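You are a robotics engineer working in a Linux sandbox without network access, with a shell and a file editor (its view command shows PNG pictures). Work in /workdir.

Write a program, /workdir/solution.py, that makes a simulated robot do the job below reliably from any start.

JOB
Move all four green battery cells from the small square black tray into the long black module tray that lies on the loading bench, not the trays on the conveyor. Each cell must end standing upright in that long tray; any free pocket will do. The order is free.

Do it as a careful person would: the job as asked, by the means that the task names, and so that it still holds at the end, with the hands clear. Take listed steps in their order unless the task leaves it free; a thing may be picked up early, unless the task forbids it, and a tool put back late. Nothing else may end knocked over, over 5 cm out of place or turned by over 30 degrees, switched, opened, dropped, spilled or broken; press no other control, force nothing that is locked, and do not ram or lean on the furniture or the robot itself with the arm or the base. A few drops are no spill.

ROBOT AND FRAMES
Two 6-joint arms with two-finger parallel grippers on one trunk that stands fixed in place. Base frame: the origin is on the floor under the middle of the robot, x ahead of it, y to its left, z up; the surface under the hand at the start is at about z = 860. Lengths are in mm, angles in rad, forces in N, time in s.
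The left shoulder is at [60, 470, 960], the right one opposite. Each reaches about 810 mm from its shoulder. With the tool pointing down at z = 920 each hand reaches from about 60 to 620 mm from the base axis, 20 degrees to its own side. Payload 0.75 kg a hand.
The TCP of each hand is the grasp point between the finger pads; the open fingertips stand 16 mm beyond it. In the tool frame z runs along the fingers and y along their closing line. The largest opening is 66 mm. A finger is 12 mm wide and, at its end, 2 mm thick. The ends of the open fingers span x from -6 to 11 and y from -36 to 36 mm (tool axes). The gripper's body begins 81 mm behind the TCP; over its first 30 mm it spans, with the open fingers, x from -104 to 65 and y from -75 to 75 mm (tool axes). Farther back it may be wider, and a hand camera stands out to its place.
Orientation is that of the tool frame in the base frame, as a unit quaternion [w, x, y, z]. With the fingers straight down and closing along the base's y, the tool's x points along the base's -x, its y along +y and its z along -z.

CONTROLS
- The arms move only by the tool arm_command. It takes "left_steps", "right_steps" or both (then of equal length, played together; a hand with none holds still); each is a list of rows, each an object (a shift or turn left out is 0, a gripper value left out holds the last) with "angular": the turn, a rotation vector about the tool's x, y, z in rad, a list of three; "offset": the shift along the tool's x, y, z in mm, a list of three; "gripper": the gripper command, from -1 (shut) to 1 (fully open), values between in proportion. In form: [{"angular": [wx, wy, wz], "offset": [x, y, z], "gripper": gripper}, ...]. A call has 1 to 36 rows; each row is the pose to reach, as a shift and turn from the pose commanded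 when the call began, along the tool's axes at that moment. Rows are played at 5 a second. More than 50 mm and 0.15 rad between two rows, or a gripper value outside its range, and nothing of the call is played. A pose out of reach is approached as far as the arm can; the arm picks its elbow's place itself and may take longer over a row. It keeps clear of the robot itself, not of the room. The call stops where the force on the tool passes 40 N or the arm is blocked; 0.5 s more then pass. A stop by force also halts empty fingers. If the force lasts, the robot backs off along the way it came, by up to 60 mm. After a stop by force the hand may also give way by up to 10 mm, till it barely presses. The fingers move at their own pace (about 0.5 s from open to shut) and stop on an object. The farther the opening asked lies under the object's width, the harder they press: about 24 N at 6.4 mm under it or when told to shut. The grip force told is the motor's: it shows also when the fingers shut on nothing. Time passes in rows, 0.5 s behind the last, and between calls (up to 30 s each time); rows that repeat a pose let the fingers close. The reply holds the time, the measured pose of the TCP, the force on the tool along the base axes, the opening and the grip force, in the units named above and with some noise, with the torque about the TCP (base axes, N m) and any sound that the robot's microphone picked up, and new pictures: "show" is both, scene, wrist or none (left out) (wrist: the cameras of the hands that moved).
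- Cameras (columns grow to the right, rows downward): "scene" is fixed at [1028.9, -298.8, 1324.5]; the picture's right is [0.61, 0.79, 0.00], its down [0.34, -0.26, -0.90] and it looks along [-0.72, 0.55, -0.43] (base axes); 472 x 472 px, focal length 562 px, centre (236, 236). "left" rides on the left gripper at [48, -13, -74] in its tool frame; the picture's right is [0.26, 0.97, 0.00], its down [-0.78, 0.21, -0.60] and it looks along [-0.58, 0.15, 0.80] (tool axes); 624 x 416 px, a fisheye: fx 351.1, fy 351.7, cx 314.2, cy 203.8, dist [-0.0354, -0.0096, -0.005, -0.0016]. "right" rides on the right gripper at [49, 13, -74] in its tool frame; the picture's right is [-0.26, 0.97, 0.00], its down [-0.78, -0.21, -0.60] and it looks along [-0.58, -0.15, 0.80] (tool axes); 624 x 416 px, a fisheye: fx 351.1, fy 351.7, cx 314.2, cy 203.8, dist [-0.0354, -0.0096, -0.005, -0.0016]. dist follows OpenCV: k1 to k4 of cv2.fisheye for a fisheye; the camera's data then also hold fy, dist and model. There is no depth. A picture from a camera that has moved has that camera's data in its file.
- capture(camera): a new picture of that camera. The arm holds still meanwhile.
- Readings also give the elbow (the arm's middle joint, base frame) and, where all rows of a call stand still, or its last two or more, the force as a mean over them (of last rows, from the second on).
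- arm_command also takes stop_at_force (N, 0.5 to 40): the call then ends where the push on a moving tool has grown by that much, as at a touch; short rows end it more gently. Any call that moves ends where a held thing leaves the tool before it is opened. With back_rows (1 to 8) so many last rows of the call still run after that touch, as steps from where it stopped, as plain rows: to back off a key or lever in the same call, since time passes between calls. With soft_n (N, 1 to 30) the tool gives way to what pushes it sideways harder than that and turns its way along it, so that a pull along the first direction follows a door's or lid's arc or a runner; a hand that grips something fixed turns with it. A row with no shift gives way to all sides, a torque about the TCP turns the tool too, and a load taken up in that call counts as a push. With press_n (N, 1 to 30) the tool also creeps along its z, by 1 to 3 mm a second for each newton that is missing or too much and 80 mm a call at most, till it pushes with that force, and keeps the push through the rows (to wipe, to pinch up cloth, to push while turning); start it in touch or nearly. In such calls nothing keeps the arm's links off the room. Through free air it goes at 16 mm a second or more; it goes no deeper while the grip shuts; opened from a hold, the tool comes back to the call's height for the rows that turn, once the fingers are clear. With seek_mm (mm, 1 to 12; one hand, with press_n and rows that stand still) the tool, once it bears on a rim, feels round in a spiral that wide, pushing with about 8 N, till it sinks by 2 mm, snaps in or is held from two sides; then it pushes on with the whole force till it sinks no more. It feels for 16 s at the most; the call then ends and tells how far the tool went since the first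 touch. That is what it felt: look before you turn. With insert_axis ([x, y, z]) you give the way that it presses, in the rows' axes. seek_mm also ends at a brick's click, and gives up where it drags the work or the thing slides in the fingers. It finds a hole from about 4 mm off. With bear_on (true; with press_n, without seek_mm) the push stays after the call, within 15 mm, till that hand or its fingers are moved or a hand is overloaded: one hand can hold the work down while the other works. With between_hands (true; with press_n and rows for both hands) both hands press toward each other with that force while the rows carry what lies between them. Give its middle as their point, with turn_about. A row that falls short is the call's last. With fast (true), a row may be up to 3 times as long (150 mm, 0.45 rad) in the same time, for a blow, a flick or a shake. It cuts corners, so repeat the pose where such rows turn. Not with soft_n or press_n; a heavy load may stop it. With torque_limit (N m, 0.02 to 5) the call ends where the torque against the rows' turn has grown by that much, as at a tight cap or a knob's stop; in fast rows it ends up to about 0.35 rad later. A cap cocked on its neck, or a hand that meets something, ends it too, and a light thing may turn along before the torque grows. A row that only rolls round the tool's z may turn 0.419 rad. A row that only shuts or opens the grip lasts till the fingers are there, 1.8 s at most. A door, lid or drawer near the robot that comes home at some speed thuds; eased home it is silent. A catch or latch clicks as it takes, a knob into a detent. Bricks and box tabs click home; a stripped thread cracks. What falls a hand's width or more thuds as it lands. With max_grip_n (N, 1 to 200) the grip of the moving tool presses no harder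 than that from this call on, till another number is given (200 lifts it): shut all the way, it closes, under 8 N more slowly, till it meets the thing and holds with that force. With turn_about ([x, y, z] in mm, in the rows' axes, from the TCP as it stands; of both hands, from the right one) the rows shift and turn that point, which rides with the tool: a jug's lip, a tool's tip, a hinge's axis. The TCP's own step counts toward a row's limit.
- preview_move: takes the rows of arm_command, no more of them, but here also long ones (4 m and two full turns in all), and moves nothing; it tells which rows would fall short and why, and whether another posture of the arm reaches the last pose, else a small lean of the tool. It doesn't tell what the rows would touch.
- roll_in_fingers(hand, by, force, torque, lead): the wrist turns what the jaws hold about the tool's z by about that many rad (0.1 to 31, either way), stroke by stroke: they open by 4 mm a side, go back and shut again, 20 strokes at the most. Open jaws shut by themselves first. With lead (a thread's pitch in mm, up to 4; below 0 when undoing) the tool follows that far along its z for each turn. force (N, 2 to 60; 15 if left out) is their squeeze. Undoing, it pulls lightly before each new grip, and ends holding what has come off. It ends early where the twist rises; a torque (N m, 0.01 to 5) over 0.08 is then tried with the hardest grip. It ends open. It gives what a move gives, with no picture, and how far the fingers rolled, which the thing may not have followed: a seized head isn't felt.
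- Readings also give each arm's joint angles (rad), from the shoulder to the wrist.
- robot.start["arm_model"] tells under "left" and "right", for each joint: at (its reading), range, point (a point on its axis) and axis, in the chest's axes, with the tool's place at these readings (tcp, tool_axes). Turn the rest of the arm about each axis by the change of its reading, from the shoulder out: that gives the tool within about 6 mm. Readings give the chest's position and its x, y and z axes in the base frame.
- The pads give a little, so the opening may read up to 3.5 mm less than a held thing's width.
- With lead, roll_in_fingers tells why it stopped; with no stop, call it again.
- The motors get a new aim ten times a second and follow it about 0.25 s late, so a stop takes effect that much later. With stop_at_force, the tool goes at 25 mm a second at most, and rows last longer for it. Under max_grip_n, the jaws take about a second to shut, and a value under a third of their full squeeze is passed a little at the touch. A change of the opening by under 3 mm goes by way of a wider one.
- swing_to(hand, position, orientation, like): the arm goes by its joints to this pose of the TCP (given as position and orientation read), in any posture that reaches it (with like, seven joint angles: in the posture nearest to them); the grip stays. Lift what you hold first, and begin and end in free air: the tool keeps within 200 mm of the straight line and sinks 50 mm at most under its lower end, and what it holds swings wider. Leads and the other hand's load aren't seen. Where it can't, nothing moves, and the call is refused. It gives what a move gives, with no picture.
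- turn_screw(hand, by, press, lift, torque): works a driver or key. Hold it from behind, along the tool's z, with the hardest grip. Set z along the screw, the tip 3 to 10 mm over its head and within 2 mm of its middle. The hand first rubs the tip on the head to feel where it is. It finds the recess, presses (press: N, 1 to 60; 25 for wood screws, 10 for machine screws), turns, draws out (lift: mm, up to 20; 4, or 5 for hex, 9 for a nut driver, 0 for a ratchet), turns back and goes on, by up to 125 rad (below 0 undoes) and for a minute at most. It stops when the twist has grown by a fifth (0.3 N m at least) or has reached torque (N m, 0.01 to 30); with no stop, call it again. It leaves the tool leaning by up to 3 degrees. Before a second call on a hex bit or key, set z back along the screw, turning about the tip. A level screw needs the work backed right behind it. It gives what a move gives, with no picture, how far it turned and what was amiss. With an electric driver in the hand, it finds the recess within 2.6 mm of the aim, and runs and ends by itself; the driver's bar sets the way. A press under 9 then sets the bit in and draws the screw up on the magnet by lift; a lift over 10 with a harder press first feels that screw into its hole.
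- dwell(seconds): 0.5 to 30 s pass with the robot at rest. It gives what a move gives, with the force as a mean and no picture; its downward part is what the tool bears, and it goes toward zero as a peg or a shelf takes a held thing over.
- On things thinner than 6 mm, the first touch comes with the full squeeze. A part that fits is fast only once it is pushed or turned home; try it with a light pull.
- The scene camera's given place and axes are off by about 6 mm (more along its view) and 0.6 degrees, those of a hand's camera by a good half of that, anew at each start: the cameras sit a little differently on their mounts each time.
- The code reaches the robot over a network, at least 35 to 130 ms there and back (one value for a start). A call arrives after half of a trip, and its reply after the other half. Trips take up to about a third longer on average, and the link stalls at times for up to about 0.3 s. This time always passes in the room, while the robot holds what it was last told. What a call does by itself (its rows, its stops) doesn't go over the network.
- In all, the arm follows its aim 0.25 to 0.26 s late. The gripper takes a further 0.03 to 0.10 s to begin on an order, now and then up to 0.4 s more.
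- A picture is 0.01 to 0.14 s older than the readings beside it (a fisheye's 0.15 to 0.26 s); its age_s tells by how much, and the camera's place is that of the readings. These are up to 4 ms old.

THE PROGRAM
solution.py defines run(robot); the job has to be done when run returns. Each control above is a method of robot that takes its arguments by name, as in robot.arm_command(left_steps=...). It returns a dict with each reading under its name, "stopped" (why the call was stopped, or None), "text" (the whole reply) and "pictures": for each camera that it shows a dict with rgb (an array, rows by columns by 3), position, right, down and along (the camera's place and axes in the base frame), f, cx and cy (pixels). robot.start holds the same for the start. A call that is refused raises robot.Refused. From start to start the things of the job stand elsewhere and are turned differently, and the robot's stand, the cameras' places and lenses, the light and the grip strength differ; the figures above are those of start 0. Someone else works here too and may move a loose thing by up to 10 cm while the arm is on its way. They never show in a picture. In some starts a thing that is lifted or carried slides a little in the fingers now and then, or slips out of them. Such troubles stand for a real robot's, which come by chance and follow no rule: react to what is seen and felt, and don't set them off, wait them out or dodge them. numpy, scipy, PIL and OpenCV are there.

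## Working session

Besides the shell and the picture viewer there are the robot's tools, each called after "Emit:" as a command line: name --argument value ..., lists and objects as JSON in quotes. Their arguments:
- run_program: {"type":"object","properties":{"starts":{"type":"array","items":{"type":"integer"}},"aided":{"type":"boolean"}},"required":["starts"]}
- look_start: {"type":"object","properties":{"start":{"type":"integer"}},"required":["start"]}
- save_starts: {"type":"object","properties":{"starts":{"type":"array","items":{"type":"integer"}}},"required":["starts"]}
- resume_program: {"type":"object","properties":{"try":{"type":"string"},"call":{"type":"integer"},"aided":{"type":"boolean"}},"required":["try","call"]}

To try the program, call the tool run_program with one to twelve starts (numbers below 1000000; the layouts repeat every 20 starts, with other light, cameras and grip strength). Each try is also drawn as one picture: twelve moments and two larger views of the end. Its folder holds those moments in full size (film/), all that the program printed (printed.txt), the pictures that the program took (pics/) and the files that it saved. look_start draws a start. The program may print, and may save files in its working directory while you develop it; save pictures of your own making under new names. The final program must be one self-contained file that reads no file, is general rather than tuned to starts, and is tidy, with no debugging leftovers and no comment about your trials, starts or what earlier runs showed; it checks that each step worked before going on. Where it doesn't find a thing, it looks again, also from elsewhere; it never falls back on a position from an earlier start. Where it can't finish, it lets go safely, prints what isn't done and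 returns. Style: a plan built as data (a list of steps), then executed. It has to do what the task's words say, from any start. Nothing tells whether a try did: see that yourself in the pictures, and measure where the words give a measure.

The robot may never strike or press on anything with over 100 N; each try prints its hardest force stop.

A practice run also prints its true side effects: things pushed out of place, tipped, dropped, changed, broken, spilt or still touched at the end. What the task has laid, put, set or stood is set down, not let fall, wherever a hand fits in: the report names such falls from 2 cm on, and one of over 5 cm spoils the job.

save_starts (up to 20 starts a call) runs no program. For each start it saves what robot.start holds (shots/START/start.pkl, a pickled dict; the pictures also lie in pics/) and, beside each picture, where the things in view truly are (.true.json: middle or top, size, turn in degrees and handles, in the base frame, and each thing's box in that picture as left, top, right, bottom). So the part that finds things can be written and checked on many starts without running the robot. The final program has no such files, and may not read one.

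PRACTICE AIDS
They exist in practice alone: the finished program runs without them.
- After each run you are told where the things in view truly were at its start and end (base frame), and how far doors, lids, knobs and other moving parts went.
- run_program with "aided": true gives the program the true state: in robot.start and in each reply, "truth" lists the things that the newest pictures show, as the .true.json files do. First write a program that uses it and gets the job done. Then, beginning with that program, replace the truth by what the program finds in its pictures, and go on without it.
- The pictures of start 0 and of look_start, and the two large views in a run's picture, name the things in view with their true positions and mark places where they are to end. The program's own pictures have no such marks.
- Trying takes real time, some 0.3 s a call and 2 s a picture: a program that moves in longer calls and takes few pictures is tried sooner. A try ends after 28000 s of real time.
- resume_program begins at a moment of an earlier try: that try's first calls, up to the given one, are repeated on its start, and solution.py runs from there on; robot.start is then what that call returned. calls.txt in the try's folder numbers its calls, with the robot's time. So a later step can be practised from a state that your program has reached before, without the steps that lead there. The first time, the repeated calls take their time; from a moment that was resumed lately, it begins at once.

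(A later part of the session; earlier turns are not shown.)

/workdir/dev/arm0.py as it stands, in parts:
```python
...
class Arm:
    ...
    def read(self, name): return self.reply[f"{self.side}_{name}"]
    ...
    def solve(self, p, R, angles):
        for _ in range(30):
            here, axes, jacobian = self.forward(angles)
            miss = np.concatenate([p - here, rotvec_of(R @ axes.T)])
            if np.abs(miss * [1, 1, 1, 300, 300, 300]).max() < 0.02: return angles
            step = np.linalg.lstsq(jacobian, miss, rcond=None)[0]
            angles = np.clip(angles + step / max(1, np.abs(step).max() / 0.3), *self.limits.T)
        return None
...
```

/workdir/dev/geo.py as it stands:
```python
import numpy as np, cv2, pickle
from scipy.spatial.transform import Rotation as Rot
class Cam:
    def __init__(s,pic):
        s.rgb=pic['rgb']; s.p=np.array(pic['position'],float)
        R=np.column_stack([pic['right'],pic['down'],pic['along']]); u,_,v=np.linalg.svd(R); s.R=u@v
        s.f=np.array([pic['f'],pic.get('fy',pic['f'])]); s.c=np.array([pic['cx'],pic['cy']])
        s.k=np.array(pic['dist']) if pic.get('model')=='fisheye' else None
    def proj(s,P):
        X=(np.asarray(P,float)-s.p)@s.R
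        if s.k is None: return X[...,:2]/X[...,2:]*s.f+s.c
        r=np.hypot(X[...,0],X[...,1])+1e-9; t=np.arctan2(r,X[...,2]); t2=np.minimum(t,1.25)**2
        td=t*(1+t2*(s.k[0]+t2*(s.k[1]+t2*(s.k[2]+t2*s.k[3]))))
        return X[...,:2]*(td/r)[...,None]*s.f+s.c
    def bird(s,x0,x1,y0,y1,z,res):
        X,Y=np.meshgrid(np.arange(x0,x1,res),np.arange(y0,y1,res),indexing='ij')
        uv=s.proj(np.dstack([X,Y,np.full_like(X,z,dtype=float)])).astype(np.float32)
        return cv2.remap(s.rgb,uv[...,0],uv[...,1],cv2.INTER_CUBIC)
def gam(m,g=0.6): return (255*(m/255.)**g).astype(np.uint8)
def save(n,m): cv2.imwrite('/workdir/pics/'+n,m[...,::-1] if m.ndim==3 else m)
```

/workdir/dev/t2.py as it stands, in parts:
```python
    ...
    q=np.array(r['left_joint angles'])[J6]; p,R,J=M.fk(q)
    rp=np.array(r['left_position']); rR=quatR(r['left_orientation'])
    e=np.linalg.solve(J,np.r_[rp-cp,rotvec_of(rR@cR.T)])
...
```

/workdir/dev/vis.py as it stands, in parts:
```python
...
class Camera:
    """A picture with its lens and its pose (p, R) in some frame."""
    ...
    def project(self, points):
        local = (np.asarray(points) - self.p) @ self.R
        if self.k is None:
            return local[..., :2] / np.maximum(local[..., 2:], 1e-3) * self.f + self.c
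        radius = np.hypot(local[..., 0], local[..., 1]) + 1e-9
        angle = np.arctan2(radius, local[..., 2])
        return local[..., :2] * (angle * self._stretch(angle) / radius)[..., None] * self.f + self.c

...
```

View /workdir/pics/a.png

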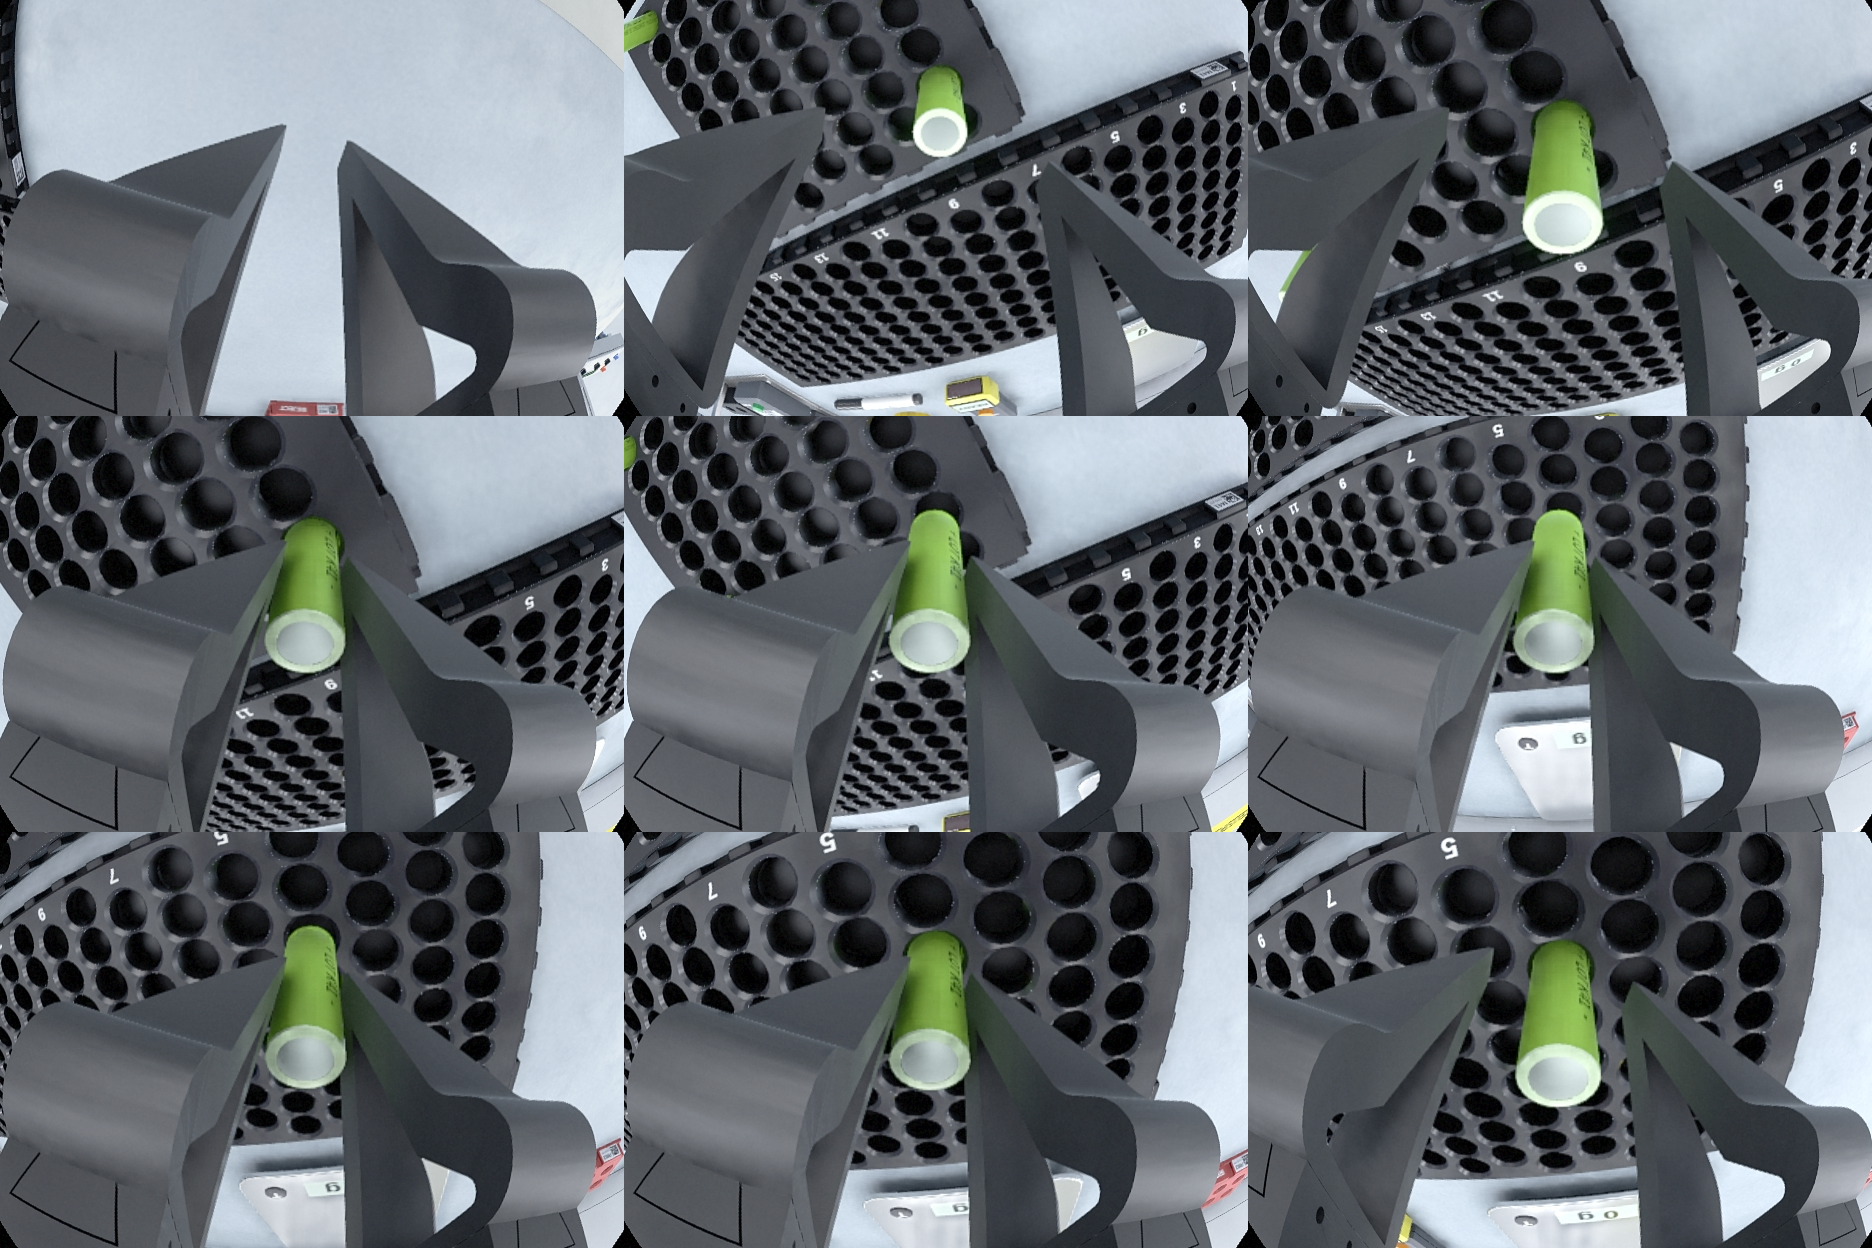

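```bash
cd /workdir/dev; python3 -c "
from geo import *
st,L=pickle.load(open('../runs/003_start0/log.pkl','rb'))
P=[r['pictures']['left']['rgb'] for n,k,r in L if n=='capture']
print([r for n,k,r in L if n=='capture'][3]['taken'],[r for n,k,r in L if n=='capture'][3]['text'])
o=[]
for i in (9,13):
  c=P[i][80:270,250:365].astype(np.float32)
  lime=np.clip((c[...,1]-c[...,2])*1.6+20,0,255); rat=np.clip((c[...,1]-c[...,2])/(c[...,1]+25)*300,0,255)
  o+=[c,np.dstack([lime]*3),np.dstack([rat]*3)]
save('a.png',cv2.resize(np.hstack(o).astype(np.uint8),None,fx=2.7,fy=2.7,interpolation=cv2.INTER_NEAREST))
print(P[13][105,280:345:2].T); print(P[13][88:104,312].T); print(P[13][186:262:2,306].T)
"
```

```text
 taken
[[ 48  49  16  15  32  90  79  79  76  75  74  71  71  71  73  72  73  77
   76  83  87  88  92  92  89 100  24   0   4   8  16  42  40]
 [ 51  50  16  18  50 125 118 116 114 110 110 108 108 107 110 109 110 113
  114 119 125 126 131 134 133 141  45   1   5   8  17  44  42]
 [ 53  55  20  17  15  53  43  46  43  41  39  37  36  34  36  34  35  40
   43  48  54  54  59  55  48  56   3   0   8  13  22  48  45]]
[[  6   5   5   5   4  17  59 100 105  91  82  80  76  76  77  73]
 [  5   5   5   7  10  34  89 139 150 137 124 119 114 113 112 109]
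 [  7   6   6   5   0   4  29  56  57  48  43  44  42  42  42  37]]
[[ 88  87  88 116 157 139 138 138 143 156 155 159 161 161 160 159 156 154
  154 148 147 144 141 142 141 138 141 139 140 139 141 155 175 178 194 114
   43  39]
 [130 130 130 154 187 166 166 167 169 178 175 177 179 177 178 176 174 172
  170 166 163 161 158 159 156 155 157 155 156 156 158 174 198 199 214 126
   47  40]
 [ 43  43  44  91 149 134 132 133 138 156 168 174 177 176 175 174 172 169
  168 164 161 159 157 158 155 153 155 153 154 154 155 161 169 172 192 115
   52  45]]
```

View /workdir/pics/a.png

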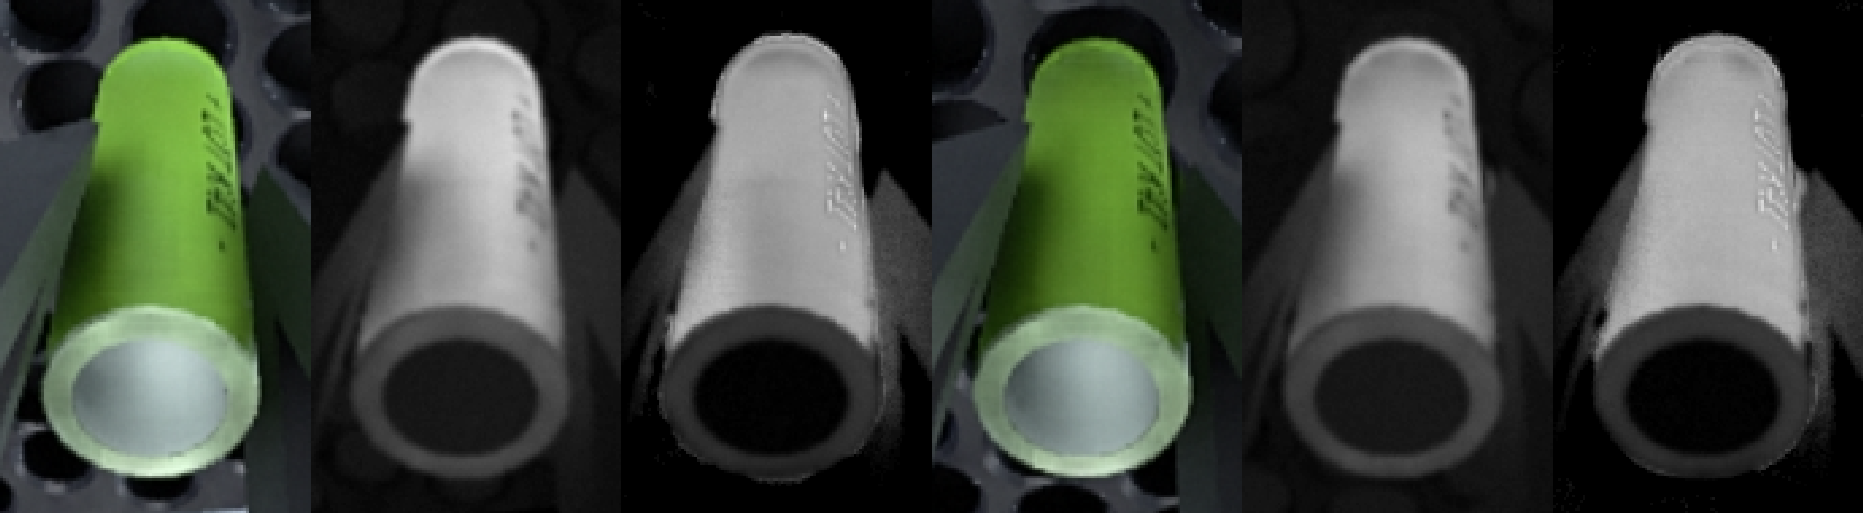

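```bash
cd /workdir/dev; cat > t3.py <<'EOF'
import pickle
from arm0 import *
from geo import save,gam
st,L=pickle.load(open('../runs/003_start0/log.pkl','rb'))
out=[]; last=None; k=0
# finger hull in tool axes, y measured outward from the pad
H=np.array([(7,0,16),(-4,0,16),(7,3,16),(-4,3,16),(15,0,-45),(-25,0,-45),(22,22,-30),(-25,22,-30),(28,32,-38),(24,45,-65),(-25,45,-65),(20,0,-65),(-25,0,-65)],float)
for n,kw,r in L:
    if n!='capture': last=r; continue
    if k in (0,1,16):
        c=Camera(r['pictures']['left']); q=last['left_orientation']; R=Rotation.from_quat([*q[1:],q[0]]).as_matrix(); p=np.array(last['left_position']); w=last['left_grip_width']
        im=gam(c.rgb).copy()
        for s in (-1,1):
            P=(H+[1.5,w/2,0])*[1,s,1]
            E=(P[:,None,None]+(P[None,:,None]-P[:,None,None])*np.linspace(0,1,6)[:,None]).reshape(-1,3)
            u=c.project(p+E@R.T).astype(np.int32)
            cv2.polylines(im,[cv2.convexHull(u)],True,(255,0,0))
            for j,x in enumerate(c.project(p+P@R.T).astype(int)): cv2.putText(im,str(j),tuple(x),0,0.4,(255,255,0)); cv2.circle(im,tuple(x),2,(255,255,0))
        out.append(im)
    k+=1
save('a.png',np.hstack(out))
EOF
python3 t3.py
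```

```text
(no output)
```

View /workdir/pics/a.png

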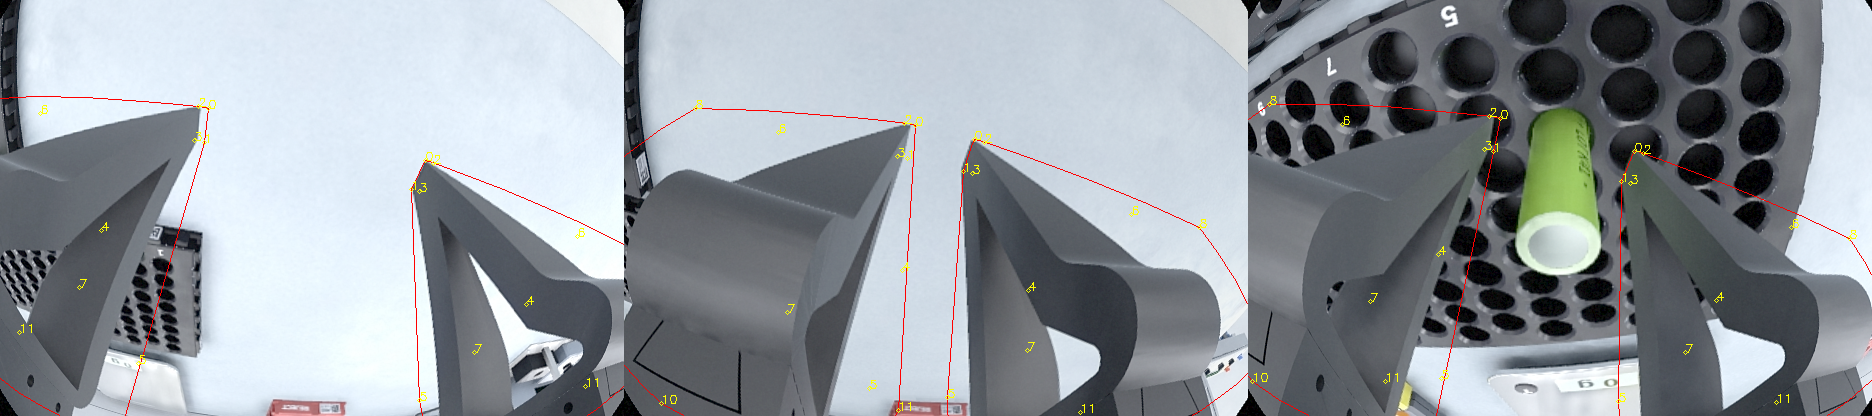

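```bash
cd /workdir/dev; cat > p1_base.py <<'EOF'
"""Moves four battery cells from the square tray into pockets of the long tray.

The arms are soft and their readings are some degrees off, so all fine work goes by the hand cameras:
the lattice of pockets in each picture gives the camera's true tilt and height, and a cylinder fitted
to a cell's outline gives the cell's pose, in a pocket, lying loose or between the fingers.
A survey yields a plan, a list of steps; a step that fails its check leads to a new survey and plan.

Lengths are in mm, angles in rad.
"""
import copy
from dataclasses import dataclass
from functools import cached_property

import cv2
import numpy as np
from scipy import ndimage
from scipy.optimize import least_squares
from scipy.spatial import cKDTree
from scipy.spatial.transform import Rotation

# The parts.
BENCH_Z = 860.0
FLOOR_Z = BENCH_Z + 6.0               # of a pocket
TRAY_TOP_Z = BENCH_Z + 20.0
THROAT_Z = TRAY_TOP_Z - 1.5           # where a pocket's chamfer ends and its dark bore begins
POCKET_R = 9.3
ROW_PITCH, COLUMN_PITCH = 20.6, 24.7  # neighbouring columns are staggered by half a row
ROWS, COLUMNS = 8, {"square": 6, "long": 20}
TRAY_SIZE = {"square": (192.0, 188.0), "long": (192.0, 534.0)}
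CELL_COUNT, CELL_R, CELL_LENGTH = 4, 9.0, 65.0

# The gripper, in tool axes. A finger's y counts outward from its pad.
FULL_OPENING = 66.0
TIP_CORNER = np.array([7.0, 0.0, 16.0])
PAD_MIDDLE = np.array([2.0, 0.0, 6.0])
FINGER_HULL = np.array([(7, 0, 16), (-4, 0, 16), (7, 3, 16), (-4, 3, 16), (13, 4, -45), (-25, 5, -45), (16, 22, -30),
                        (22, 32, -42), (22, 45, -65), (-25, 45, -65), (15, 7, -65), (-25, 7, -65)], float)

UP = np.array([0.0, 0.0, 1.0])
FLAT = np.array([1.0, 1.0, 0.0])


class Trouble(Exception):
    """A step did not pass its check."""


# ---------------------------------------------------------------- geometry

def length(v):
    return np.linalg.norm(v, axis=-1)


def apart(a, b):
    """Horizontal distance."""
    return length(np.asarray(a)[..., :2] - np.asarray(b)[..., :2])


def unit(v):
    return v / np.maximum(length(v)[..., None], 1e-9)


def at_height(point, z):
    return point * FLAT + z * UP


def turn(rotvec):
    return Rotation.from_rotvec(rotvec).as_matrix()


def rotvec_of(matrix):
    return Rotation.from_matrix(matrix).as_rotvec()


def heading(angle):
    return np.stack([np.cos(angle), np.sin(angle), np.zeros_like(angle)], -1)


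def bearing(v):
    return np.arctan2(v[1], v[0])


def tool_axes(yaw, lean):
    """The tool facing along yaw, its camera behind it, its fingers leaning forward from straight down."""
    return turn(yaw * UP) @ turn([0, -lean, 0]) @ np.diag([-1.0, 1.0, -1.0])


def grid(*axes):
    """All combinations of the values, a row each."""
    return np.stack(np.meshgrid(*axes, indexing="ij"), -1).reshape(-1, len(axes))


class Camera:
    """A picture with its lens and its pose (p, R)."""

    def __init__(self, picture):
        self.p = np.array(picture["position"], float)
        self.R = Rotation.from_matrix(np.column_stack([picture[k] for k in ("right", "down", "along")])).as_matrix()
        self.f = np.array([picture["f"], picture.get("fy", picture["f"])])
        self.c = np.array([picture["cx"], picture["cy"]])
        self.k = np.array(picture["dist"]) if picture.get("model") == "fisheye" else None
        rgb = picture["rgb"].astype(np.float32)
        self.size = np.array(rgb.shape[1::-1])
        self.grey = rgb.mean(2)
        self.shade = np.log(self.grey + 10)
        self.lime = rgb[..., 1] - rgb[..., 2]
        red, green, blue = np.moveaxis(cv2.GaussianBlur(rgb, (0, 0), 0.7), 2, 0)
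        self.green = (green - blue > 0.33 * green + 8) & (red < 0.92 * green) & (red > 0.4 * green)
        self.hidden = np.zeros(self.green.shape, np.uint8)

    def at(self, p, R):
        moved = copy.copy(self)
        moved.p, moved.R = p, R
        return moved

    def _stretch(self, angle):
        return np.polyval([*self.k[::-1], 1.0], np.minimum(angle, 1.25) ** 2)

    def project(self, points):
        local = (np.asarray(points) - self.p) @ self.R
        if self.k is None:
            return local[..., :2] / np.maximum(local[..., 2:], 1e-3) * self.f + self.c
        radius = np.hypot(local[..., 0], local[..., 1]) + 1e-9
        angle = np.arctan2(radius, local[..., 2])
        return local[..., :2] * (angle * self._stretch(angle) / radius)[..., None] * self.f + self.c

    def rays(self, pixels):
        xy = (np.asarray(pixels, float) - self.c) / self.f
        if self.k is None:
            return unit(np.concatenate([xy, np.ones_like(xy[..., :1])], -1)) @ self.R.T
        radius = angle = length(xy)[..., None] + 1e-9
        for _ in range(8):
            angle = radius / self._stretch(angle)
        return np.concatenate([xy * np.sin(angle) / radius, np.cos(angle)], -1) @ self.R.T

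    def on_level(self, pixels, z):
        rays = self.rays(pixels)
        return self.p + rays * ((z - self.p[2]) / np.minimum(rays[..., 2:], -0.05))

    def sample(self, image, pixels):
        return ndimage.map_coordinates(image, [pixels[..., 1], pixels[..., 0]], output=float, order=1, mode="nearest")

    def pick(self, mask, pixels):
        index = np.clip(np.rint(pixels), 0, self.size - 1).astype(int)
        return mask[index[..., 1], index[..., 0]] > 0

    def inside(self, pixels):
        return ((pixels >= 1) & (pixels <= self.size - 2)).all(-1)

    def clear(self, pixels):
        return self.inside(pixels) & ~self.pick(self.hidden, pixels)

    def cover(self, mask, points, margin):
        """Marks in mask where the convex body with these corners appears."""
        edges = points[:, None, None] + (points[None, :, None] - points[:, None, None]) * np.linspace(0, 1, 5)[:, None]
        hull = cv2.convexHull(np.rint(self.project(edges.reshape(-1, 3))).astype(np.int32))
        cv2.fillConvexPoly(mask, hull, 1)
        cv2.polylines(mask, [hull], True, 1, 2 * margin + 1)


EOF
cat > p2_trays.py <<'EOF'
# ---------------------------------------------------------------- seeing trays

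def find_pockets(cam):
    """Centres of the empty pockets in view: dark discs of the right size at tray height."""
    footprint = cam.on_level(grid(*(np.linspace(0, n - 1, 12) for n in cam.size)), THROAT_Z)[:, :2]
    reach = min(2.2 * (cam.p[2] - THROAT_Z), 420.0)
    low, high = np.maximum(footprint.min(0), cam.p[:2] - reach), np.minimum(footprint.max(0), cam.p[:2] + reach)
    if (high - low).min() < 40:
        return np.zeros((0, 3))
    step = 1.3
    xs, ys = np.meshgrid(np.arange(low[0], high[0], step), np.arange(low[1], high[1], step), indexing="ij")
    level = np.dstack([xs, ys, np.full_like(xs, THROAT_Z)])
    pixels = cam.project(level).astype(np.float32)
    plan_view = cv2.remap(cam.shade, pixels, None, cv2.INTER_LINEAR)

    radius = np.hypot(*np.mgrid[-9:10, -9:10]) * step
    weight = (radius < POCKET_R + 2) / (radius < POCKET_R + 2).sum()
    disc = np.tanh((radius - POCKET_R + 0.4) / 0.9)
    disc -= (disc * weight).sum()
    disc /= np.sqrt((disc ** 2 * weight).sum())

    def smear(image, kernel):
        return cv2.filter2D(image.astype(np.float32), -1, kernel.astype(np.float32))

    variance = smear(plan_view ** 2, weight) - smear(plan_view, weight) ** 2
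    match = smear(plan_view, weight * disc) / np.sqrt(np.maximum(variance, 0) + 0.002)
    match[smear(cam.inside(pixels), weight) < 0.99] = 0
    centres = level[(match == cv2.dilate(match, np.ones((11, 11)))) & (match > 0.42)]
    return fit_rims(cam, centres) if len(centres) else centres


def fit_rims(cam, centres):
    """Shifts each centre to the middle of the rim round it, and drops those without a round rim."""
    spokes, radii = heading(np.arange(32) * np.pi / 16), np.arange(6.0, 12.1, 0.2)
    design = spokes + UP
    centres = centres.copy()
    for _ in range(2):
        profile = cam.sample(cam.shade, cam.project(centres[:, None, None] + spokes[:, None] * radii[:, None]))
        rim = radii[ndimage.gaussian_filter1d(profile, 2, axis=2, order=1, mode="nearest").argmax(2)]
        weight = np.ones_like(rim)
        for _ in range(4):
            circle = np.linalg.solve(design.T @ (weight[..., None] * design), ((weight * rim) @ design)[..., None])[..., 0]
            weight = 1 / (1 + ((rim - circle @ design.T) / 0.5) ** 2)
        centres += circle * FLAT
    return centres[weight.mean(1) > 0.58]


def link_pockets(pockets):
    """Groups pockets into patches of lattice: (members, their (half row, column) numbers, yaw)."""
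    if len(pockets) < 8:
        return []
    xy = pockets[:, :2]
    tree = cKDTree(xy)
    steps = xy[tree.query(xy, 2)[1][:, 1]] - xy
    free, patches = set(range(len(xy))), []
    for seed in np.argsort([-len(near) for near in tree.query_ball_point(xy, 45)]):
        along = steps[seed]
        if seed not in free or not 0.78 < length(along) / ROW_PITCH < 1.22:
            continue
        across = np.array([-along[1], along[0]]) * COLUMN_PITCH / ROW_PITCH
        neighbours = np.array([(2, 0), (-2, 0), (1, 1), (1, -1), (-1, 1), (-1, -1)])
        numbers, queue = {seed: np.zeros(2, int)}, [seed]
        for here in queue:
            for hop, miss, there in zip(neighbours, *tree.query(xy[here] + neighbours @ [along / 2, across])):
                if miss < 4.2 and there in free and there not in numbers:
                    numbers[there] = numbers[here] + hop
                    queue.append(there)
        if len(queue) >= 8:
            free -= set(queue)
            patches.append((np.array(queue), np.array(list(numbers.values())), bearing(along)))
    return patches


def lattice(pose, numbers):
    """Places of the sites with these (half row, column) numbers in a lattice at pose (x, y, yaw)."""
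    axes = np.array([heading(pose[2]) * ROW_PITCH / 2, heading(pose[2] + np.pi / 2) * COLUMN_PITCH])
    return at_height(pose, THROAT_Z) + np.asarray(numbers) @ axes


def level_camera(cam, pivot):
    """Corrects the camera's tilt (about pivot) and height so that the pockets form true lattices.

    Gives the camera, the pockets and the patches as (pose, numbers); without patches the camera is unchanged."""
    guess = cam

    def posed(x):
        tilt = turn([x[0] / 100, x[1] / 100, 0])
        return guess.at(pivot + tilt @ (guess.p - pivot) + x[2] * UP, tilt @ guess.R)

    def misses(x):
        sites = [lattice(pose, numbers) for (_, numbers, _), pose in zip(patches, x[3:].reshape(-1, 3))]
        return np.append((posed(x).project(np.vstack(sites)) - pixels[linked]) * trust, x[:3] * [0.03, 0.03, 0.01])

    for _ in range(3):
        pockets = find_pockets(cam)
        patches = link_pockets(pockets)
        if not patches:
            return guess, pockets, []
        pixels, linked = cam.project(pockets), np.concatenate([members for members, _, _ in patches])
        trust = np.sqrt(length(pockets[linked] - cam.p) / 200)[:, None]
        best = [0, 0, 0] + [v for members, _, yaw in patches for v in (*pockets[members[0], :2], yaw)]
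        for loss, scale in (("linear", 1.0), ("cauchy", 0.4)):
            best = least_squares(misses, best, x_scale="jac", loss=loss, f_scale=scale, ftol=1e-4, max_nfev=20).x
        before, cam = cam, posed(best)
        if length(rotvec_of(cam.R @ before.R.T)) < 0.02 and abs(cam.p[2] - before.p[2]) < 5:
            break
    pockets, good = cam.on_level(pixels, THROAT_Z), []
    for (members, numbers, _), pose in zip(patches, best[3:].reshape(-1, 3)):
        fits = apart(lattice(pose, numbers), pockets[members]) < 1.2
        if fits.sum() >= 8 and fits.mean() > 0.7:
            good.append((pose, numbers[fits]))
    return (cam if good else guess), pockets, good


def pocket_numbers(kind):
    """(half row, column) numbers of a tray's pockets, counted from its first."""
    row, column = grid(range(ROWS), range(COLUMNS[kind])).T
    return np.column_stack([2 * row + column % 2, column])


@dataclass
class Tray:
    kind: str
    yaw: float
    pockets: np.ndarray

    @property
    def middle(self):
        return self.pockets.mean(0)

    def margins(self, points):
        """How far the points lie within the tray's long sides and within its ends."""
        return np.array(TRAY_SIZE[self.kind]) / 2 - np.abs((points - self.middle) @ turn(self.yaw * UP))[..., :2]

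    def covers(self, point, beyond=0.0):
        return self.margins(point).min(-1) > -beyond

    def nearest(self, point):
        return self.pockets[apart(self.pockets, point).argmin()]


def blankness(cam, sites):
    """1 at each site where it can be seen that there is no pocket, else 0."""
    spokes = heading(np.arange(12) * np.pi / 6)
    bore, rim = (cam.project(sites[:, None] + radius * spokes) for radius in (6.0, POCKET_R + 2))
    near_cell = cv2.dilate(cam.green.astype(np.uint8), np.ones((25, 25)))
    seen = (cam.clear(rim) & ~cam.pick(near_cell, rim)).all(1) & (apart(sites, cam.p) < 1.6 * (cam.p[2] - THROAT_Z))
    return seen & (np.median(cam.sample(cam.shade, rim), 1) - np.median(cam.sample(cam.shade, bore), 1) < 0.08)


def identify_trays(cam, patches, known):
    """Tells which tray each patch belongs to and where that tray ends. Where the picture leaves it open, known decides."""
    trays = {}
    for pose, numbers in sorted(patches, key=lambda patch: (np.ptp(patch[1][:, 1]) < COLUMNS["square"], -len(patch[1]))):
        if any(tray.covers(lattice(pose, numbers)).mean() > 0.5 for tray in trays.values()):
            continue
        low, high = numbers.min(0) - [18, 22], numbers.max(0) + [19, 23]
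        around = grid(range(low[0], high[0]), range(low[1], high[1]))
        blank = blankness(cam, lattice(pose, around)).reshape(high - low)
        own = np.zeros(high - low, bool)
        own[tuple((numbers - low).T)] = True
        choices = {}
        for kind in set(COLUMNS) - set(trays):
            window = pocket_numbers(kind)
            firsts = grid(*(range(a - 2, b + 3) for a, b in zip(numbers.max(0) - window.max(0), numbers.min(0))))
            windows = firsts[firsts.sum(1) % 2 == 0][:, None] + window
            if len(windows):
                index = tuple(np.moveaxis(windows - low, 2, 0))
                against = blank[index].sum(1) + 2 * (len(numbers) - own[index].sum(1))
                drift = apart(lattice(pose, windows.mean(1)), known[kind].middle) if kind in known else 60.0
                cost = against + np.minimum(drift, 150) / 25
                choices[kind] = cost.min(), Tray(kind, pose[2], lattice(pose, windows[cost.argmin()]))
        ranked = sorted(choices.values(), key=lambda choice: choice[0])
        if ranked and ranked[0][0] < 8 + len(numbers) / 4 and (len(ranked) == 1 or ranked[1][0] > ranked[0][0] + 1.5):
            trays[ranked[0][1].kind] = ranked[0][1]
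    return trays


EOF
cat > p3_cells.py <<'EOF'
# ---------------------------------------------------------------- seeing cells

@dataclass
class Cell:
    """One cell, or an array of guesses at one. The axis points from its foot to its top."""
    middle: np.ndarray
    axis: np.ndarray
    support: float = 0.0  # the share of its outline that the picture bears out

    @property
    def foot(self):
        return self.middle - self.axis * CELL_LENGTH / 2

    @property
    def top(self):
        return self.middle + self.axis * CELL_LENGTH / 2

    @property
    def upright(self):
        return self.axis[2] > np.cos(0.2)

    def carried(self, p, R):
        """This cell, given in the frame (p, R), in the frame that those are given in."""
        return Cell(p + self.middle @ R.T, self.axis @ R.T, self.support)

    def surface(self, eye, along, around, radius=CELL_R):
        """Points on the side: along goes from -1 (foot) to 1, around from -1 to 1 over the part that faces the eye."""
        middle, axis = self.middle[..., None, :], self.axis[..., None, :]
        out = eye - middle
        out = out - axis * (out * axis).sum(-1, keepdims=True)
        angle = (around * np.arccos(np.minimum(CELL_R / length(out), 0.9)))[..., None]
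        normal = np.cos(angle) * unit(out) + np.sin(angle) * np.cross(axis, unit(out))
        return middle + axis * along[:, None] * CELL_LENGTH / 2 + radius * normal

    def hull(self):
        across = unit(np.cross(self.axis, [0.6, 0.5, 0.1]))
        rim = turn(self.axis * np.arange(12)[:, None] * np.pi / 6) @ across * CELL_R
        return np.vstack([self.foot + rim, self.top + rim])


SIDES = grid(np.linspace(-0.93, 0.93, 16), [-1.0, 1.0])
ARCS = grid([-1.0, 1.0], np.linspace(-0.85, 0.85, 14))
CAP_RIM = grid([1.0], np.concatenate([np.linspace(1.1, 2.1, 9), -np.linspace(1.1, 2.1, 9)]))


def best_guess(cam, green, guesses, floor):
    """Of the guesses, the one that is most green within its outline and least just outside, and that score.

    What lies under the height floor is taken as hidden in a pocket."""
    def share(points):
        pixels = cam.project(points)
        seen = cam.clear(pixels) & (points[..., 2] > floor)
        return (cam.pick(green, pixels) & seen).sum(-1) / (seen.sum(-1) + 3)

    within = guesses.surface(cam.p, *grid(np.linspace(-0.92, 0.92, 9), [-0.6, 0, 0.6]).T)
    outside = np.concatenate([guesses.surface(cam.p, *SIDES[::3].T, CELL_R + 2.5),
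                              guesses.surface(cam.p, *(ARCS[1::3] * [1.12, 1]).T)], -2)
    score = share(within) - 0.7 * share(outside)
    best = score.argmax()
    return Cell(guesses.middle[best], guesses.axis[best]), score[best]


def trace_outline(cam, cell, floor, reach):
    """For the outline points in view: (along, around), the outward normal in the picture, the edge's pixel, if found."""
    cap = CAP_RIM[:len(CAP_RIM) * (unit(cam.p - cell.top) @ cell.axis > 0.25)]
    spots = np.vstack([SIDES, ARCS, cap])
    on_side, on_cap = np.arange(len(spots)) < len(SIDES), np.arange(len(spots)) >= len(SIDES) + len(ARCS)
    on_arc = (~on_side & ~on_cap)[:, None]
    points = cell.surface(cam.p, *spots.T)
    pixels = cam.project(points)
    ahead = cam.project(cell.surface(cam.p, *(spots + 0.01 * np.column_stack([on_side, ~on_side])).T)) - pixels
    beyond = np.where(on_arc, points + spots[:, :1] * cell.axis, cell.surface(cam.p, *spots.T, CELL_R + 1))
    normals = unit(ahead[:, ::-1] * [1, -1])
    normals *= np.sign(((cam.project(beyond) - pixels) * normals).sum(1))[:, None]

    steps = np.arange(-reach - 2, reach + 2.01, 0.25)
    line = pixels[:, None] + normals[:, None] * steps[:, None]
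    profile = np.where(on_cap[:, None], cam.sample(cam.grey, line), cam.sample(cam.lime, line))
    fall = -4 * ndimage.gaussian_filter1d(profile, 3, axis=1, order=1, mode="nearest")
    peak = (fall * (np.abs(steps) <= reach) / (1 + (steps / reach) ** 2)).argmax(1)
    index = np.arange(len(spots))
    for _ in range(3):
        peak = np.clip(peak + np.sign(fall[index, peak + 1] - fall[index, peak - 1]).astype(int)
                       * (np.maximum(fall[index, peak + 1], fall[index, peak - 1]) > fall[index, peak]), 1, len(steps) - 2)
    found = fall[index, peak] > np.where(on_cap, 12, 4)
    seen = cam.clear(pixels) & (points[:, 2] > floor) & (found | ~on_cap)
    return spots[seen], normals[seen], line[index, peak][seen], found[seen]


def fit_cell(cam, guess, floor, slack):
    """Fits the guess to the picture's edges. slack: how far its middle (x, y, z) and its axis may plausibly be off."""
    frame = unit(np.cross(guess.axis, [0.6, 0.5, 0.1]))
    frame = np.array([frame, np.cross(guess.axis, frame)])
    slack = np.append(slack, slack[-1])
    scale = cam.f[0] / length(guess.middle - cam.p)

    def posed(x):
        return Cell(guess.middle + (x * slack)[:3], unit(guess.axis + (x * slack)[3:] @ frame))

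    def misses(x):
        return ((cam.project(posed(x).surface(cam.p, *spots.T)) - edges) * normals).sum(1)

    x = np.zeros(5)
    for reach in (4.0, 2.5, 1.2, 0.7):
        spots, normals, edges, found = trace_outline(cam, posed(x), floor, max(reach * scale, 2.0))
        if found.sum() < 12:
            return Cell(guess.middle, guess.axis)
        x = least_squares(lambda x: np.append(misses(x)[found], 0.5 * x), x, loss="soft_l1" if reach > 2 else "cauchy",
                          f_scale=max(0.2 * reach * scale, 0.5), ftol=1e-3, max_nfev=12).x
    cell = posed(x)
    cell.support = (found & (np.abs(misses(x)) < max(0.45 * scale, 1.0))).sum() / (len(found) + 6)
    return cell


def find_cells(cam, trays, held):
    """The cells in view other than the held one: in pockets, standing free or lying."""
    explained, cells = np.zeros_like(cam.hidden), []
    cam = copy.copy(cam)
    cam.hidden = cam.hidden.copy()
    if held is not None:
        cam.cover(cam.hidden, held.hull(), 5)
    for _ in range(2 * CELL_COUNT):
        rest = cv2.morphologyEx((cam.green & (cam.hidden + explained == 0)).astype(np.uint8), cv2.MORPH_OPEN, np.ones((3, 3)))
        count, labels, stats, _ = cv2.connectedComponentsWithStats(rest)
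        if count < 2 or stats[1:, cv2.CC_STAT_AREA].max() < 50:
            break
        blob = labels == 1 + stats[1:, cv2.CC_STAT_AREA].argmax()
        cell = explain_blob(cam, blob, trays)
        if cell is None:
            explained[blob] = 1
        else:
            cells.append(cell)
            cam.cover(explained, cell.hull(), 3)
    return cells


def explain_blob(cam, blob, trays):
    """The cell that best accounts for a green blob, or None."""
    pixels = np.argwhere(blob)[:, ::-1]
    pixels = pixels[np.linspace(0, len(pixels) - 1, 70).astype(int)]
    if apart(cam.on_level(pixels, TRAY_TOP_Z), cam.p).min() > 3.0 * (cam.p[2] - TRAY_TOP_Z):
        return None

    def standing(foot_z):
        middles = at_height(np.vstack([cam.on_level(pixels, foot_z + z) for z in (25, 38, 52)]), foot_z + CELL_LENGTH / 2)
        return Cell(middles, np.tile(UP, (len(middles), 1)))

    def lying(level):
        middles, axes = cam.on_level(pixels, level + CELL_R), heading(np.arange(15) * np.pi / 15)
        return Cell(np.repeat(middles, len(axes), 0), np.tile(axes, (len(middles), 1)))

    def fitted(guesses, floor, slack):
        guess, score = best_guess(cam, blob, guesses, floor)
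        return fit_cell(cam, guess, floor, slack) if score > 0.35 else guess

    socketed = fitted(standing(FLOOR_Z), TRAY_TOP_Z, [10, 10, 0.3, 0.02])
    if socketed.support > 0.6 and any(apart(tray.nearest(socketed.foot), socketed.foot) < 3.5 for tray in trays.values()):
        return socketed
    fits = [socketed] + [fitted(standing(level), 0, [10, 10, 1, 0.03]) for level in (BENCH_Z, TRAY_TOP_Z)]
    fits += [fitted(lying(level), 0, [10, 10, 3, 0.2]) for level in (BENCH_Z, TRAY_TOP_Z)]
    best = max(fits, key=lambda cell: cell.support)
    return best if best.support > 0.45 else None


def find_held_cell(cam, expected, pad, R, floor):
    """The cell between the fingers, searched for round the expected one. pad and R: the pads' middle and the tool's axes."""
    cam = copy.copy(cam)
    cam.hidden = np.zeros_like(cam.hidden)
    slack = [5, 5, 5, 0.15]
    cell = fit_cell(cam, expected, floor, slack)
    if cell.support < 0.7:
        tilt, slide, shift = grid(np.arange(-0.6, 0.61, 0.1), np.arange(-45, 15, 3.0), np.arange(-9, 10, 3.0)).T
        axes = turn(tilt[:, None] * R[:, 1]) @ expected.axis
        middles = pad + axes * slide[:, None] + np.cross(axes, R[:, 1]) * shift[:, None]
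        guess, _ = best_guess(cam, cam.green, Cell(middles, axes), floor)
        cell = max(cell, fit_cell(cam, guess, floor, slack), key=lambda fit: fit.support)
    return cell if cell.support > 0.45 else None


def green_spots(cam):
    """Rough places on the bench of all that is green in a far view."""
    count, _, stats, centres = cv2.connectedComponentsWithStats(cam.green.astype(np.uint8))
    places = cam.on_level(centres[1:], FLOOR_Z + CELL_LENGTH / 2)
    areas = stats[1:, cv2.CC_STAT_AREA] * (length(places - cam.p) / cam.f[0]) ** 2
    on_bench = (places[:, 0] > 100) & (places[:, 0] < 780) & (np.abs(places[:, 1]) < 650)
    return list(places[on_bench & (areas > 6 * CELL_R * CELL_R / 3)])


def find_finger_offset(cam, opening):
    """Where the fingers truly are, against their drawing, from the tips' corners on a light ground; or None.

    cam is posed in the tool's frame."""
    corners, pixels = [], []
    for side in (-1, 1):
        corner = TIP_CORNER + [0, side * opening / 2, 0]
        centre = cam.project(corner)
        outward = unit(cam.project(corner + [1.0, -0.5 * side, 0.6]) - centre)
        window = centre + grid(*[np.arange(-32, 32, 0.5)] * 2)
        window = window[length(window - centre) < 32]
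        grey = cam.sample(cam.grey, window)
        ahead, (dark, light) = (window - centre) @ outward, np.percentile(grey, [3, 70])
        finger = grey < (dark + light) / 2
        if light < 1.8 * dark + 20 or ahead[finger].max() > 25:
            return None
        tip = window[finger][ahead[finger].argmax()]
        if not 0.1 < finger[length(window - tip) < 10].mean() < 0.35:
            return None
        corners.append(corner)
        pixels.append(tip + outward)
    fit = least_squares(lambda offset: (cam.project(corners + offset) - pixels).ravel(), np.zeros(3))
    return fit.x if np.abs(fit.fun).max() < 2.5 and length(fit.x) < 10 else None


EOF
cat > tv.py <<'EOF'
import os; os.environ['OMP_NUM_THREADS']='1'; os.environ['OPENBLAS_NUM_THREADS']='1'
for f in ['p1_base','p2_trays','p3_cells']: exec(compile(open(f'/workdir/dev/{f}.py').read(),f,'exec'))
import pickle,time,json
from geo import save,gam
np.set_printoptions(suppress=True,linewidth=200,precision=2)
def qR(q): return Rotation.from_quat([*q[1:],q[0]]).as_matrix()
def mk(pic,r,h):
    c=Camera(pic); p=np.array(r[h+'_position']); R=qR(r[h+'_orientation']); w=r[h+'_grip_width']
    for s in (-1,1): c.cover(c.hidden,p+((FINGER_HULL+[0,w/2,0])*[1,s,1])@R.T,6)
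    return c,p,R,w
def draw(im,c,cell,col=(255,0,0),k=1):
    for u in c.project(cell.surface(c.p,*np.vstack([SIDES,ARCS,CAP_RIM]).T)): cv2.circle(im,tuple(np.rint((u+0.5)*k-0.5).astype(int)),1,col,-1)
EOF
cat > t4.py <<'EOF'
from tv import *
for i in range(20):
  st=pickle.load(open(f'../shots/{i}/start.pkl','rb'))
  T=json.load(open(f'../shots/{i}/pics/000_scene.true.json'))['things']
  C=np.array([t['centre'] for t in T if 'cell' in t['name']]); TR={('long' if 'module' in t['name'] else 'square'):np.array(t['centre']) for t in T if 'tray' in t['name'] and 'centre' in t and 'rej' not in t['name']}
  g=green_spots(Camera(st['pictures']['scene'])); print(i,'scene',[int(apart(C,x).min()) for x in g])
  for h in ['left','right']:
    t=time.time(); c0,p,R,w=mk(st['pictures'][h],st,h)
    off=find_finger_offset(c0.at((c0.p-p)@R,R.T@c0.R),w)
    c,P,G=level_camera(c0,p); t1=time.time(); tr=identify_trays(c,G,{}); t2=time.time(); cs=find_cells(c,tr,None)
    print('  ',h[0],off,[len(g[1]) for g in G],{k:(v.middle-TR[k])[:2].round().astype(int).tolist() for k,v in tr.items()},[(int(apart(C,x.middle).min()),int(x.middle[2]),round(float(x.axis[2]),1),round(float(x.support),2)) for x in cs],'%.1f %.1f %.1f'%(t1-t,t2-t1,time.time()-t2))
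EOF
python3 t4.py
```

```text
0 scene [20, 19, 14, 15]
   l None [19, 49] {'long': [-7, -8], 'square': [-7, -6]} [(9, 898, 1.0, 0.82), (9, 898, 1.0, 0.84)] 3.8 0.0 0.1
   r None [26, 66] {'long': [1, -8], 'square': [2, 0]} [(4, 898, 1.0, 0.8), (3, 898, 1.0, 0.79)] 2.0 0.0 0.1
1 scene [21, 25, 20, 21]
   l None [74, 16] {'long': [-1, -5], 'square': [-1, -2]} [(2, 903, 1.0, 0.86), (2, 898, 1.0, 0.76)] 1.4 0.1 0.6
   r None [62, 19] {'long': [-6, 7], 'square': [16, 4]} [(8, 898, 1.0, 0.71), (8, 907, 1.0, 0.82)] 1.4 0.1 0.5
2 scene [42, 38, 33, 32]
   l None [30, 24] {'long': [6, 7], 'square': [6, 4]} [(8, 898, 1.0, 0.83)] 1.0 0.0 0.1
   r [ 0.22 -0.68 -0.84] [29, 41] {'long': [2, -6], 'square': [3, -6]} [(7, 912, 1.0, 0.78)] 1.0 0.1 0.4
3 scene [21, 23, 23, 19]
   l None [60, 11] {'long': [-4, -3], 'square': [-4, 5]} [(7, 906, 1.0, 0.79), (5, 898, 1.0, 0.83)] 1.0 0.1 0.5
   r None [26, 68] {'long': [-3, 1], 'square': [38, -2]} [(2, 898, 1.0, 0.81), (2, 898, 1.0, 0.64)] 1.3 0.0 0.1
4 scene [44, 46, 35]
   l None [65, 25] {'long': [0, -2], 'square': [41, -2]} [(18, 892, 1.0, 0.73)] 1.0 0.1 0.3
   r None [40, 12] {'long': [4, -5]} [(3, 901, 1.0, 0.83), (6, 914, 1.0, 0.86)] 1.4 0.0 0.8
5 scene [15, 15, 12, 11]
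   l None [20, 9, 10] {'long': [-4, -244], 'square': [197, 177]} [(8, 907, 1.0, 0.85), (7, 892, 1.0, 0.83)] 0.9 0.0 0.5
   r None [69, 23] {'long': [4, -7], 'square': [46, 0]} [] 1.0 0.0 0.0
6 scene [61, 61]
   l None [19, 40] {'long': [-5, 3], 'square': [-5, 3]} [(4, 898, 1.0, 0.81), (4, 898, 1.0, 0.78)] 0.4 0.0 0.1
   r None [79, 22, 8] {'long': [-2, 2], 'square': [-43, 4]} [(7, 908, 1.0, 0.84)] 1.0 0.1 0.4
7 scene [12, 54, 11]
   l None [21, 63] {'long': [2, 6], 'square': [1, 5]} [(3, 898, 1.0, 0.79), (7, 907, 1.0, 0.81), (10, 892, 1.0, 0.81)] 1.1 0.0 0.6
   r None [71, 15] {'long': [-8, -1], 'square': [-8, 2]} [(10, 900, 1.0, 0.8), (8, 919, 1.0, 0.79)] 0.9 0.0 0.8
8 scene [3, 3, 3, 1]
   l None [31, 55] {'long': [15, 21], 'square': [16, 5]} [(22, 898, 1.0, 0.77)] 0.5 0.1 0.1
   r None [24, 60] {'long': [-19, 33], 'square': [-38, 7]} [(23, 898, 1.0, 0.84), (12, 906, 1.0, 0.78), (18, 898, 1.0, 0.74)] 1.1 0.0 0.4
9 scene [16, 19, 14, 14]
   l None [22, 79] {'long': [2, 14], 'square': [-57, 5]} [(6, 906, 1.0, 0.85), (8, 898, 1.0, 0.84)] 0.6 0.0 0.3
   r None [23, 44] {'long': [-1, -5], 'square': [-3, 2]} [(1, 898, 1.0, 0.84), (5, 898, 1.0, 0.69)] 0.7 0.0 0.1
10 scene [33, 34, 28, 30]
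   l None [51, 13, 14] {'long': [-2, 3]} [(14, 909, 1.0, 0.84), (7, 898, 1.0, 0.81)] 0.9 0.0 0.8
   r [-0.78 -1.73  3.  ] [] {} [] 0.4 0.0 0.0
11 scene [6, 3, 1, 3]
   l None [20, 45] {'long': [0, -3], 'square': [1, -4]} [(4, 898, 1.0, 0.81), (7, 922, 1.0, 0.78)] 0.9 0.0 0.3
   r None [53, 20] {'long': [-1, -2], 'square': [61, 0]} [(6, 906, 1.0, 0.77), (8, 919, 1.0, 0.81)] 0.9 0.0 0.8
12 scene [6, 1, 2, 3]
   l None [25, 58] {'long': [8, 13], 'square': [8, 4]} [] 1.2 0.0 0.1
   r None [26, 56] {'long': [3, -9], 'square': [-18, -2]} [] 1.1 0.0 0.1
13 scene [40, 42]
   l None [29, 12] {'long': [13, 4]} [(6, 908, 1.0, 0.85)] 0.9 0.0 0.4
   r [0.39 0.81 2.18] [41, 14] {'long': [-4, 10], 'square': [-4, 8]} [(6, 905, 1.0, 0.85)] 1.0 0.1 0.7
14 scene [21, 21, 17, 17]
   l None [64, 17] {'long': [-5, 0], 'square': [-5, 0]} [(5, 898, 1.0, 0.85), (4, 898, 1.0, 0.84)] 1.1 0.1 0.1
   r None [68, 14] {'long': [-6, 4], 'square': [-5, -2]} [(6, 904, 1.0, 0.78), (6, 898, 1.0, 0.86)] 1.0 0.0 0.5
15 scene [6, 6, 5, 6]
   l None [19, 12, 15] {'long': [-22, -155], 'square': [199, 165]} [(13, 911, 1.0, 0.83), (17, 912, 1.0, 0.86)] 1.1 0.1 0.7
   r [1.08 0.66 2.25] [53, 18] {'long': [1, -2], 'square': [-40, 4]} [(2, 904, 1.0, 0.85)] 0.8 0.0 0.4
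16 scene [33, 52, 25]
   l None [53, 25] {'long': [-1, -5], 'square': [-1, 1]} [(3, 898, 1.0, 0.79)] 1.0 0.1 0.1
   r None [72, 19] {'long': [1, -11], 'square': [-81, 4]} [(3, 903, 1.0, 0.84), (4, 898, 1.0, 0.7)] 1.1 0.0 0.6
17 scene [39, 36, 33, 32]
   l None [68] {'long': [6, 2]} [] 1.0 0.0 0.0
   r None [74, 21] {'long': [-5, 14], 'square': [-4, 5]} [(10, 898, 1.0, 0.83), (7, 905, 1.0, 0.85)] 1.2 0.1 0.4
18 scene [16, 23, 13, 15]
   l None [76, 25] {'long': [-8, -9], 'square': [-49, -2]} [(6, 901, 1.0, 0.85), (9, 910, 1.0, 0.74), (9, 898, 1.0, 0.73)] 1.0 0.0 0.8
   r None [31, 69] {'long': [-4, 9], 'square': [-4, 1]} [(7, 898, 1.0, 0.74)] 0.5 0.1 0.2
19 scene [25, 24, 23, 21]
   l None [67] {'long': [-3, 7]} [(13, 908, 1.0, 0.76), (7, 904, 1.0, 0.83)] 2.3 0.0 0.9
   r None [62, 10] {'long': [-9, 5], 'square': [-8, -4]} [(9, 898, 1.0, 0.87), (9, 905, 1.0, 0.82)] 1.1 0.0 0.4
```

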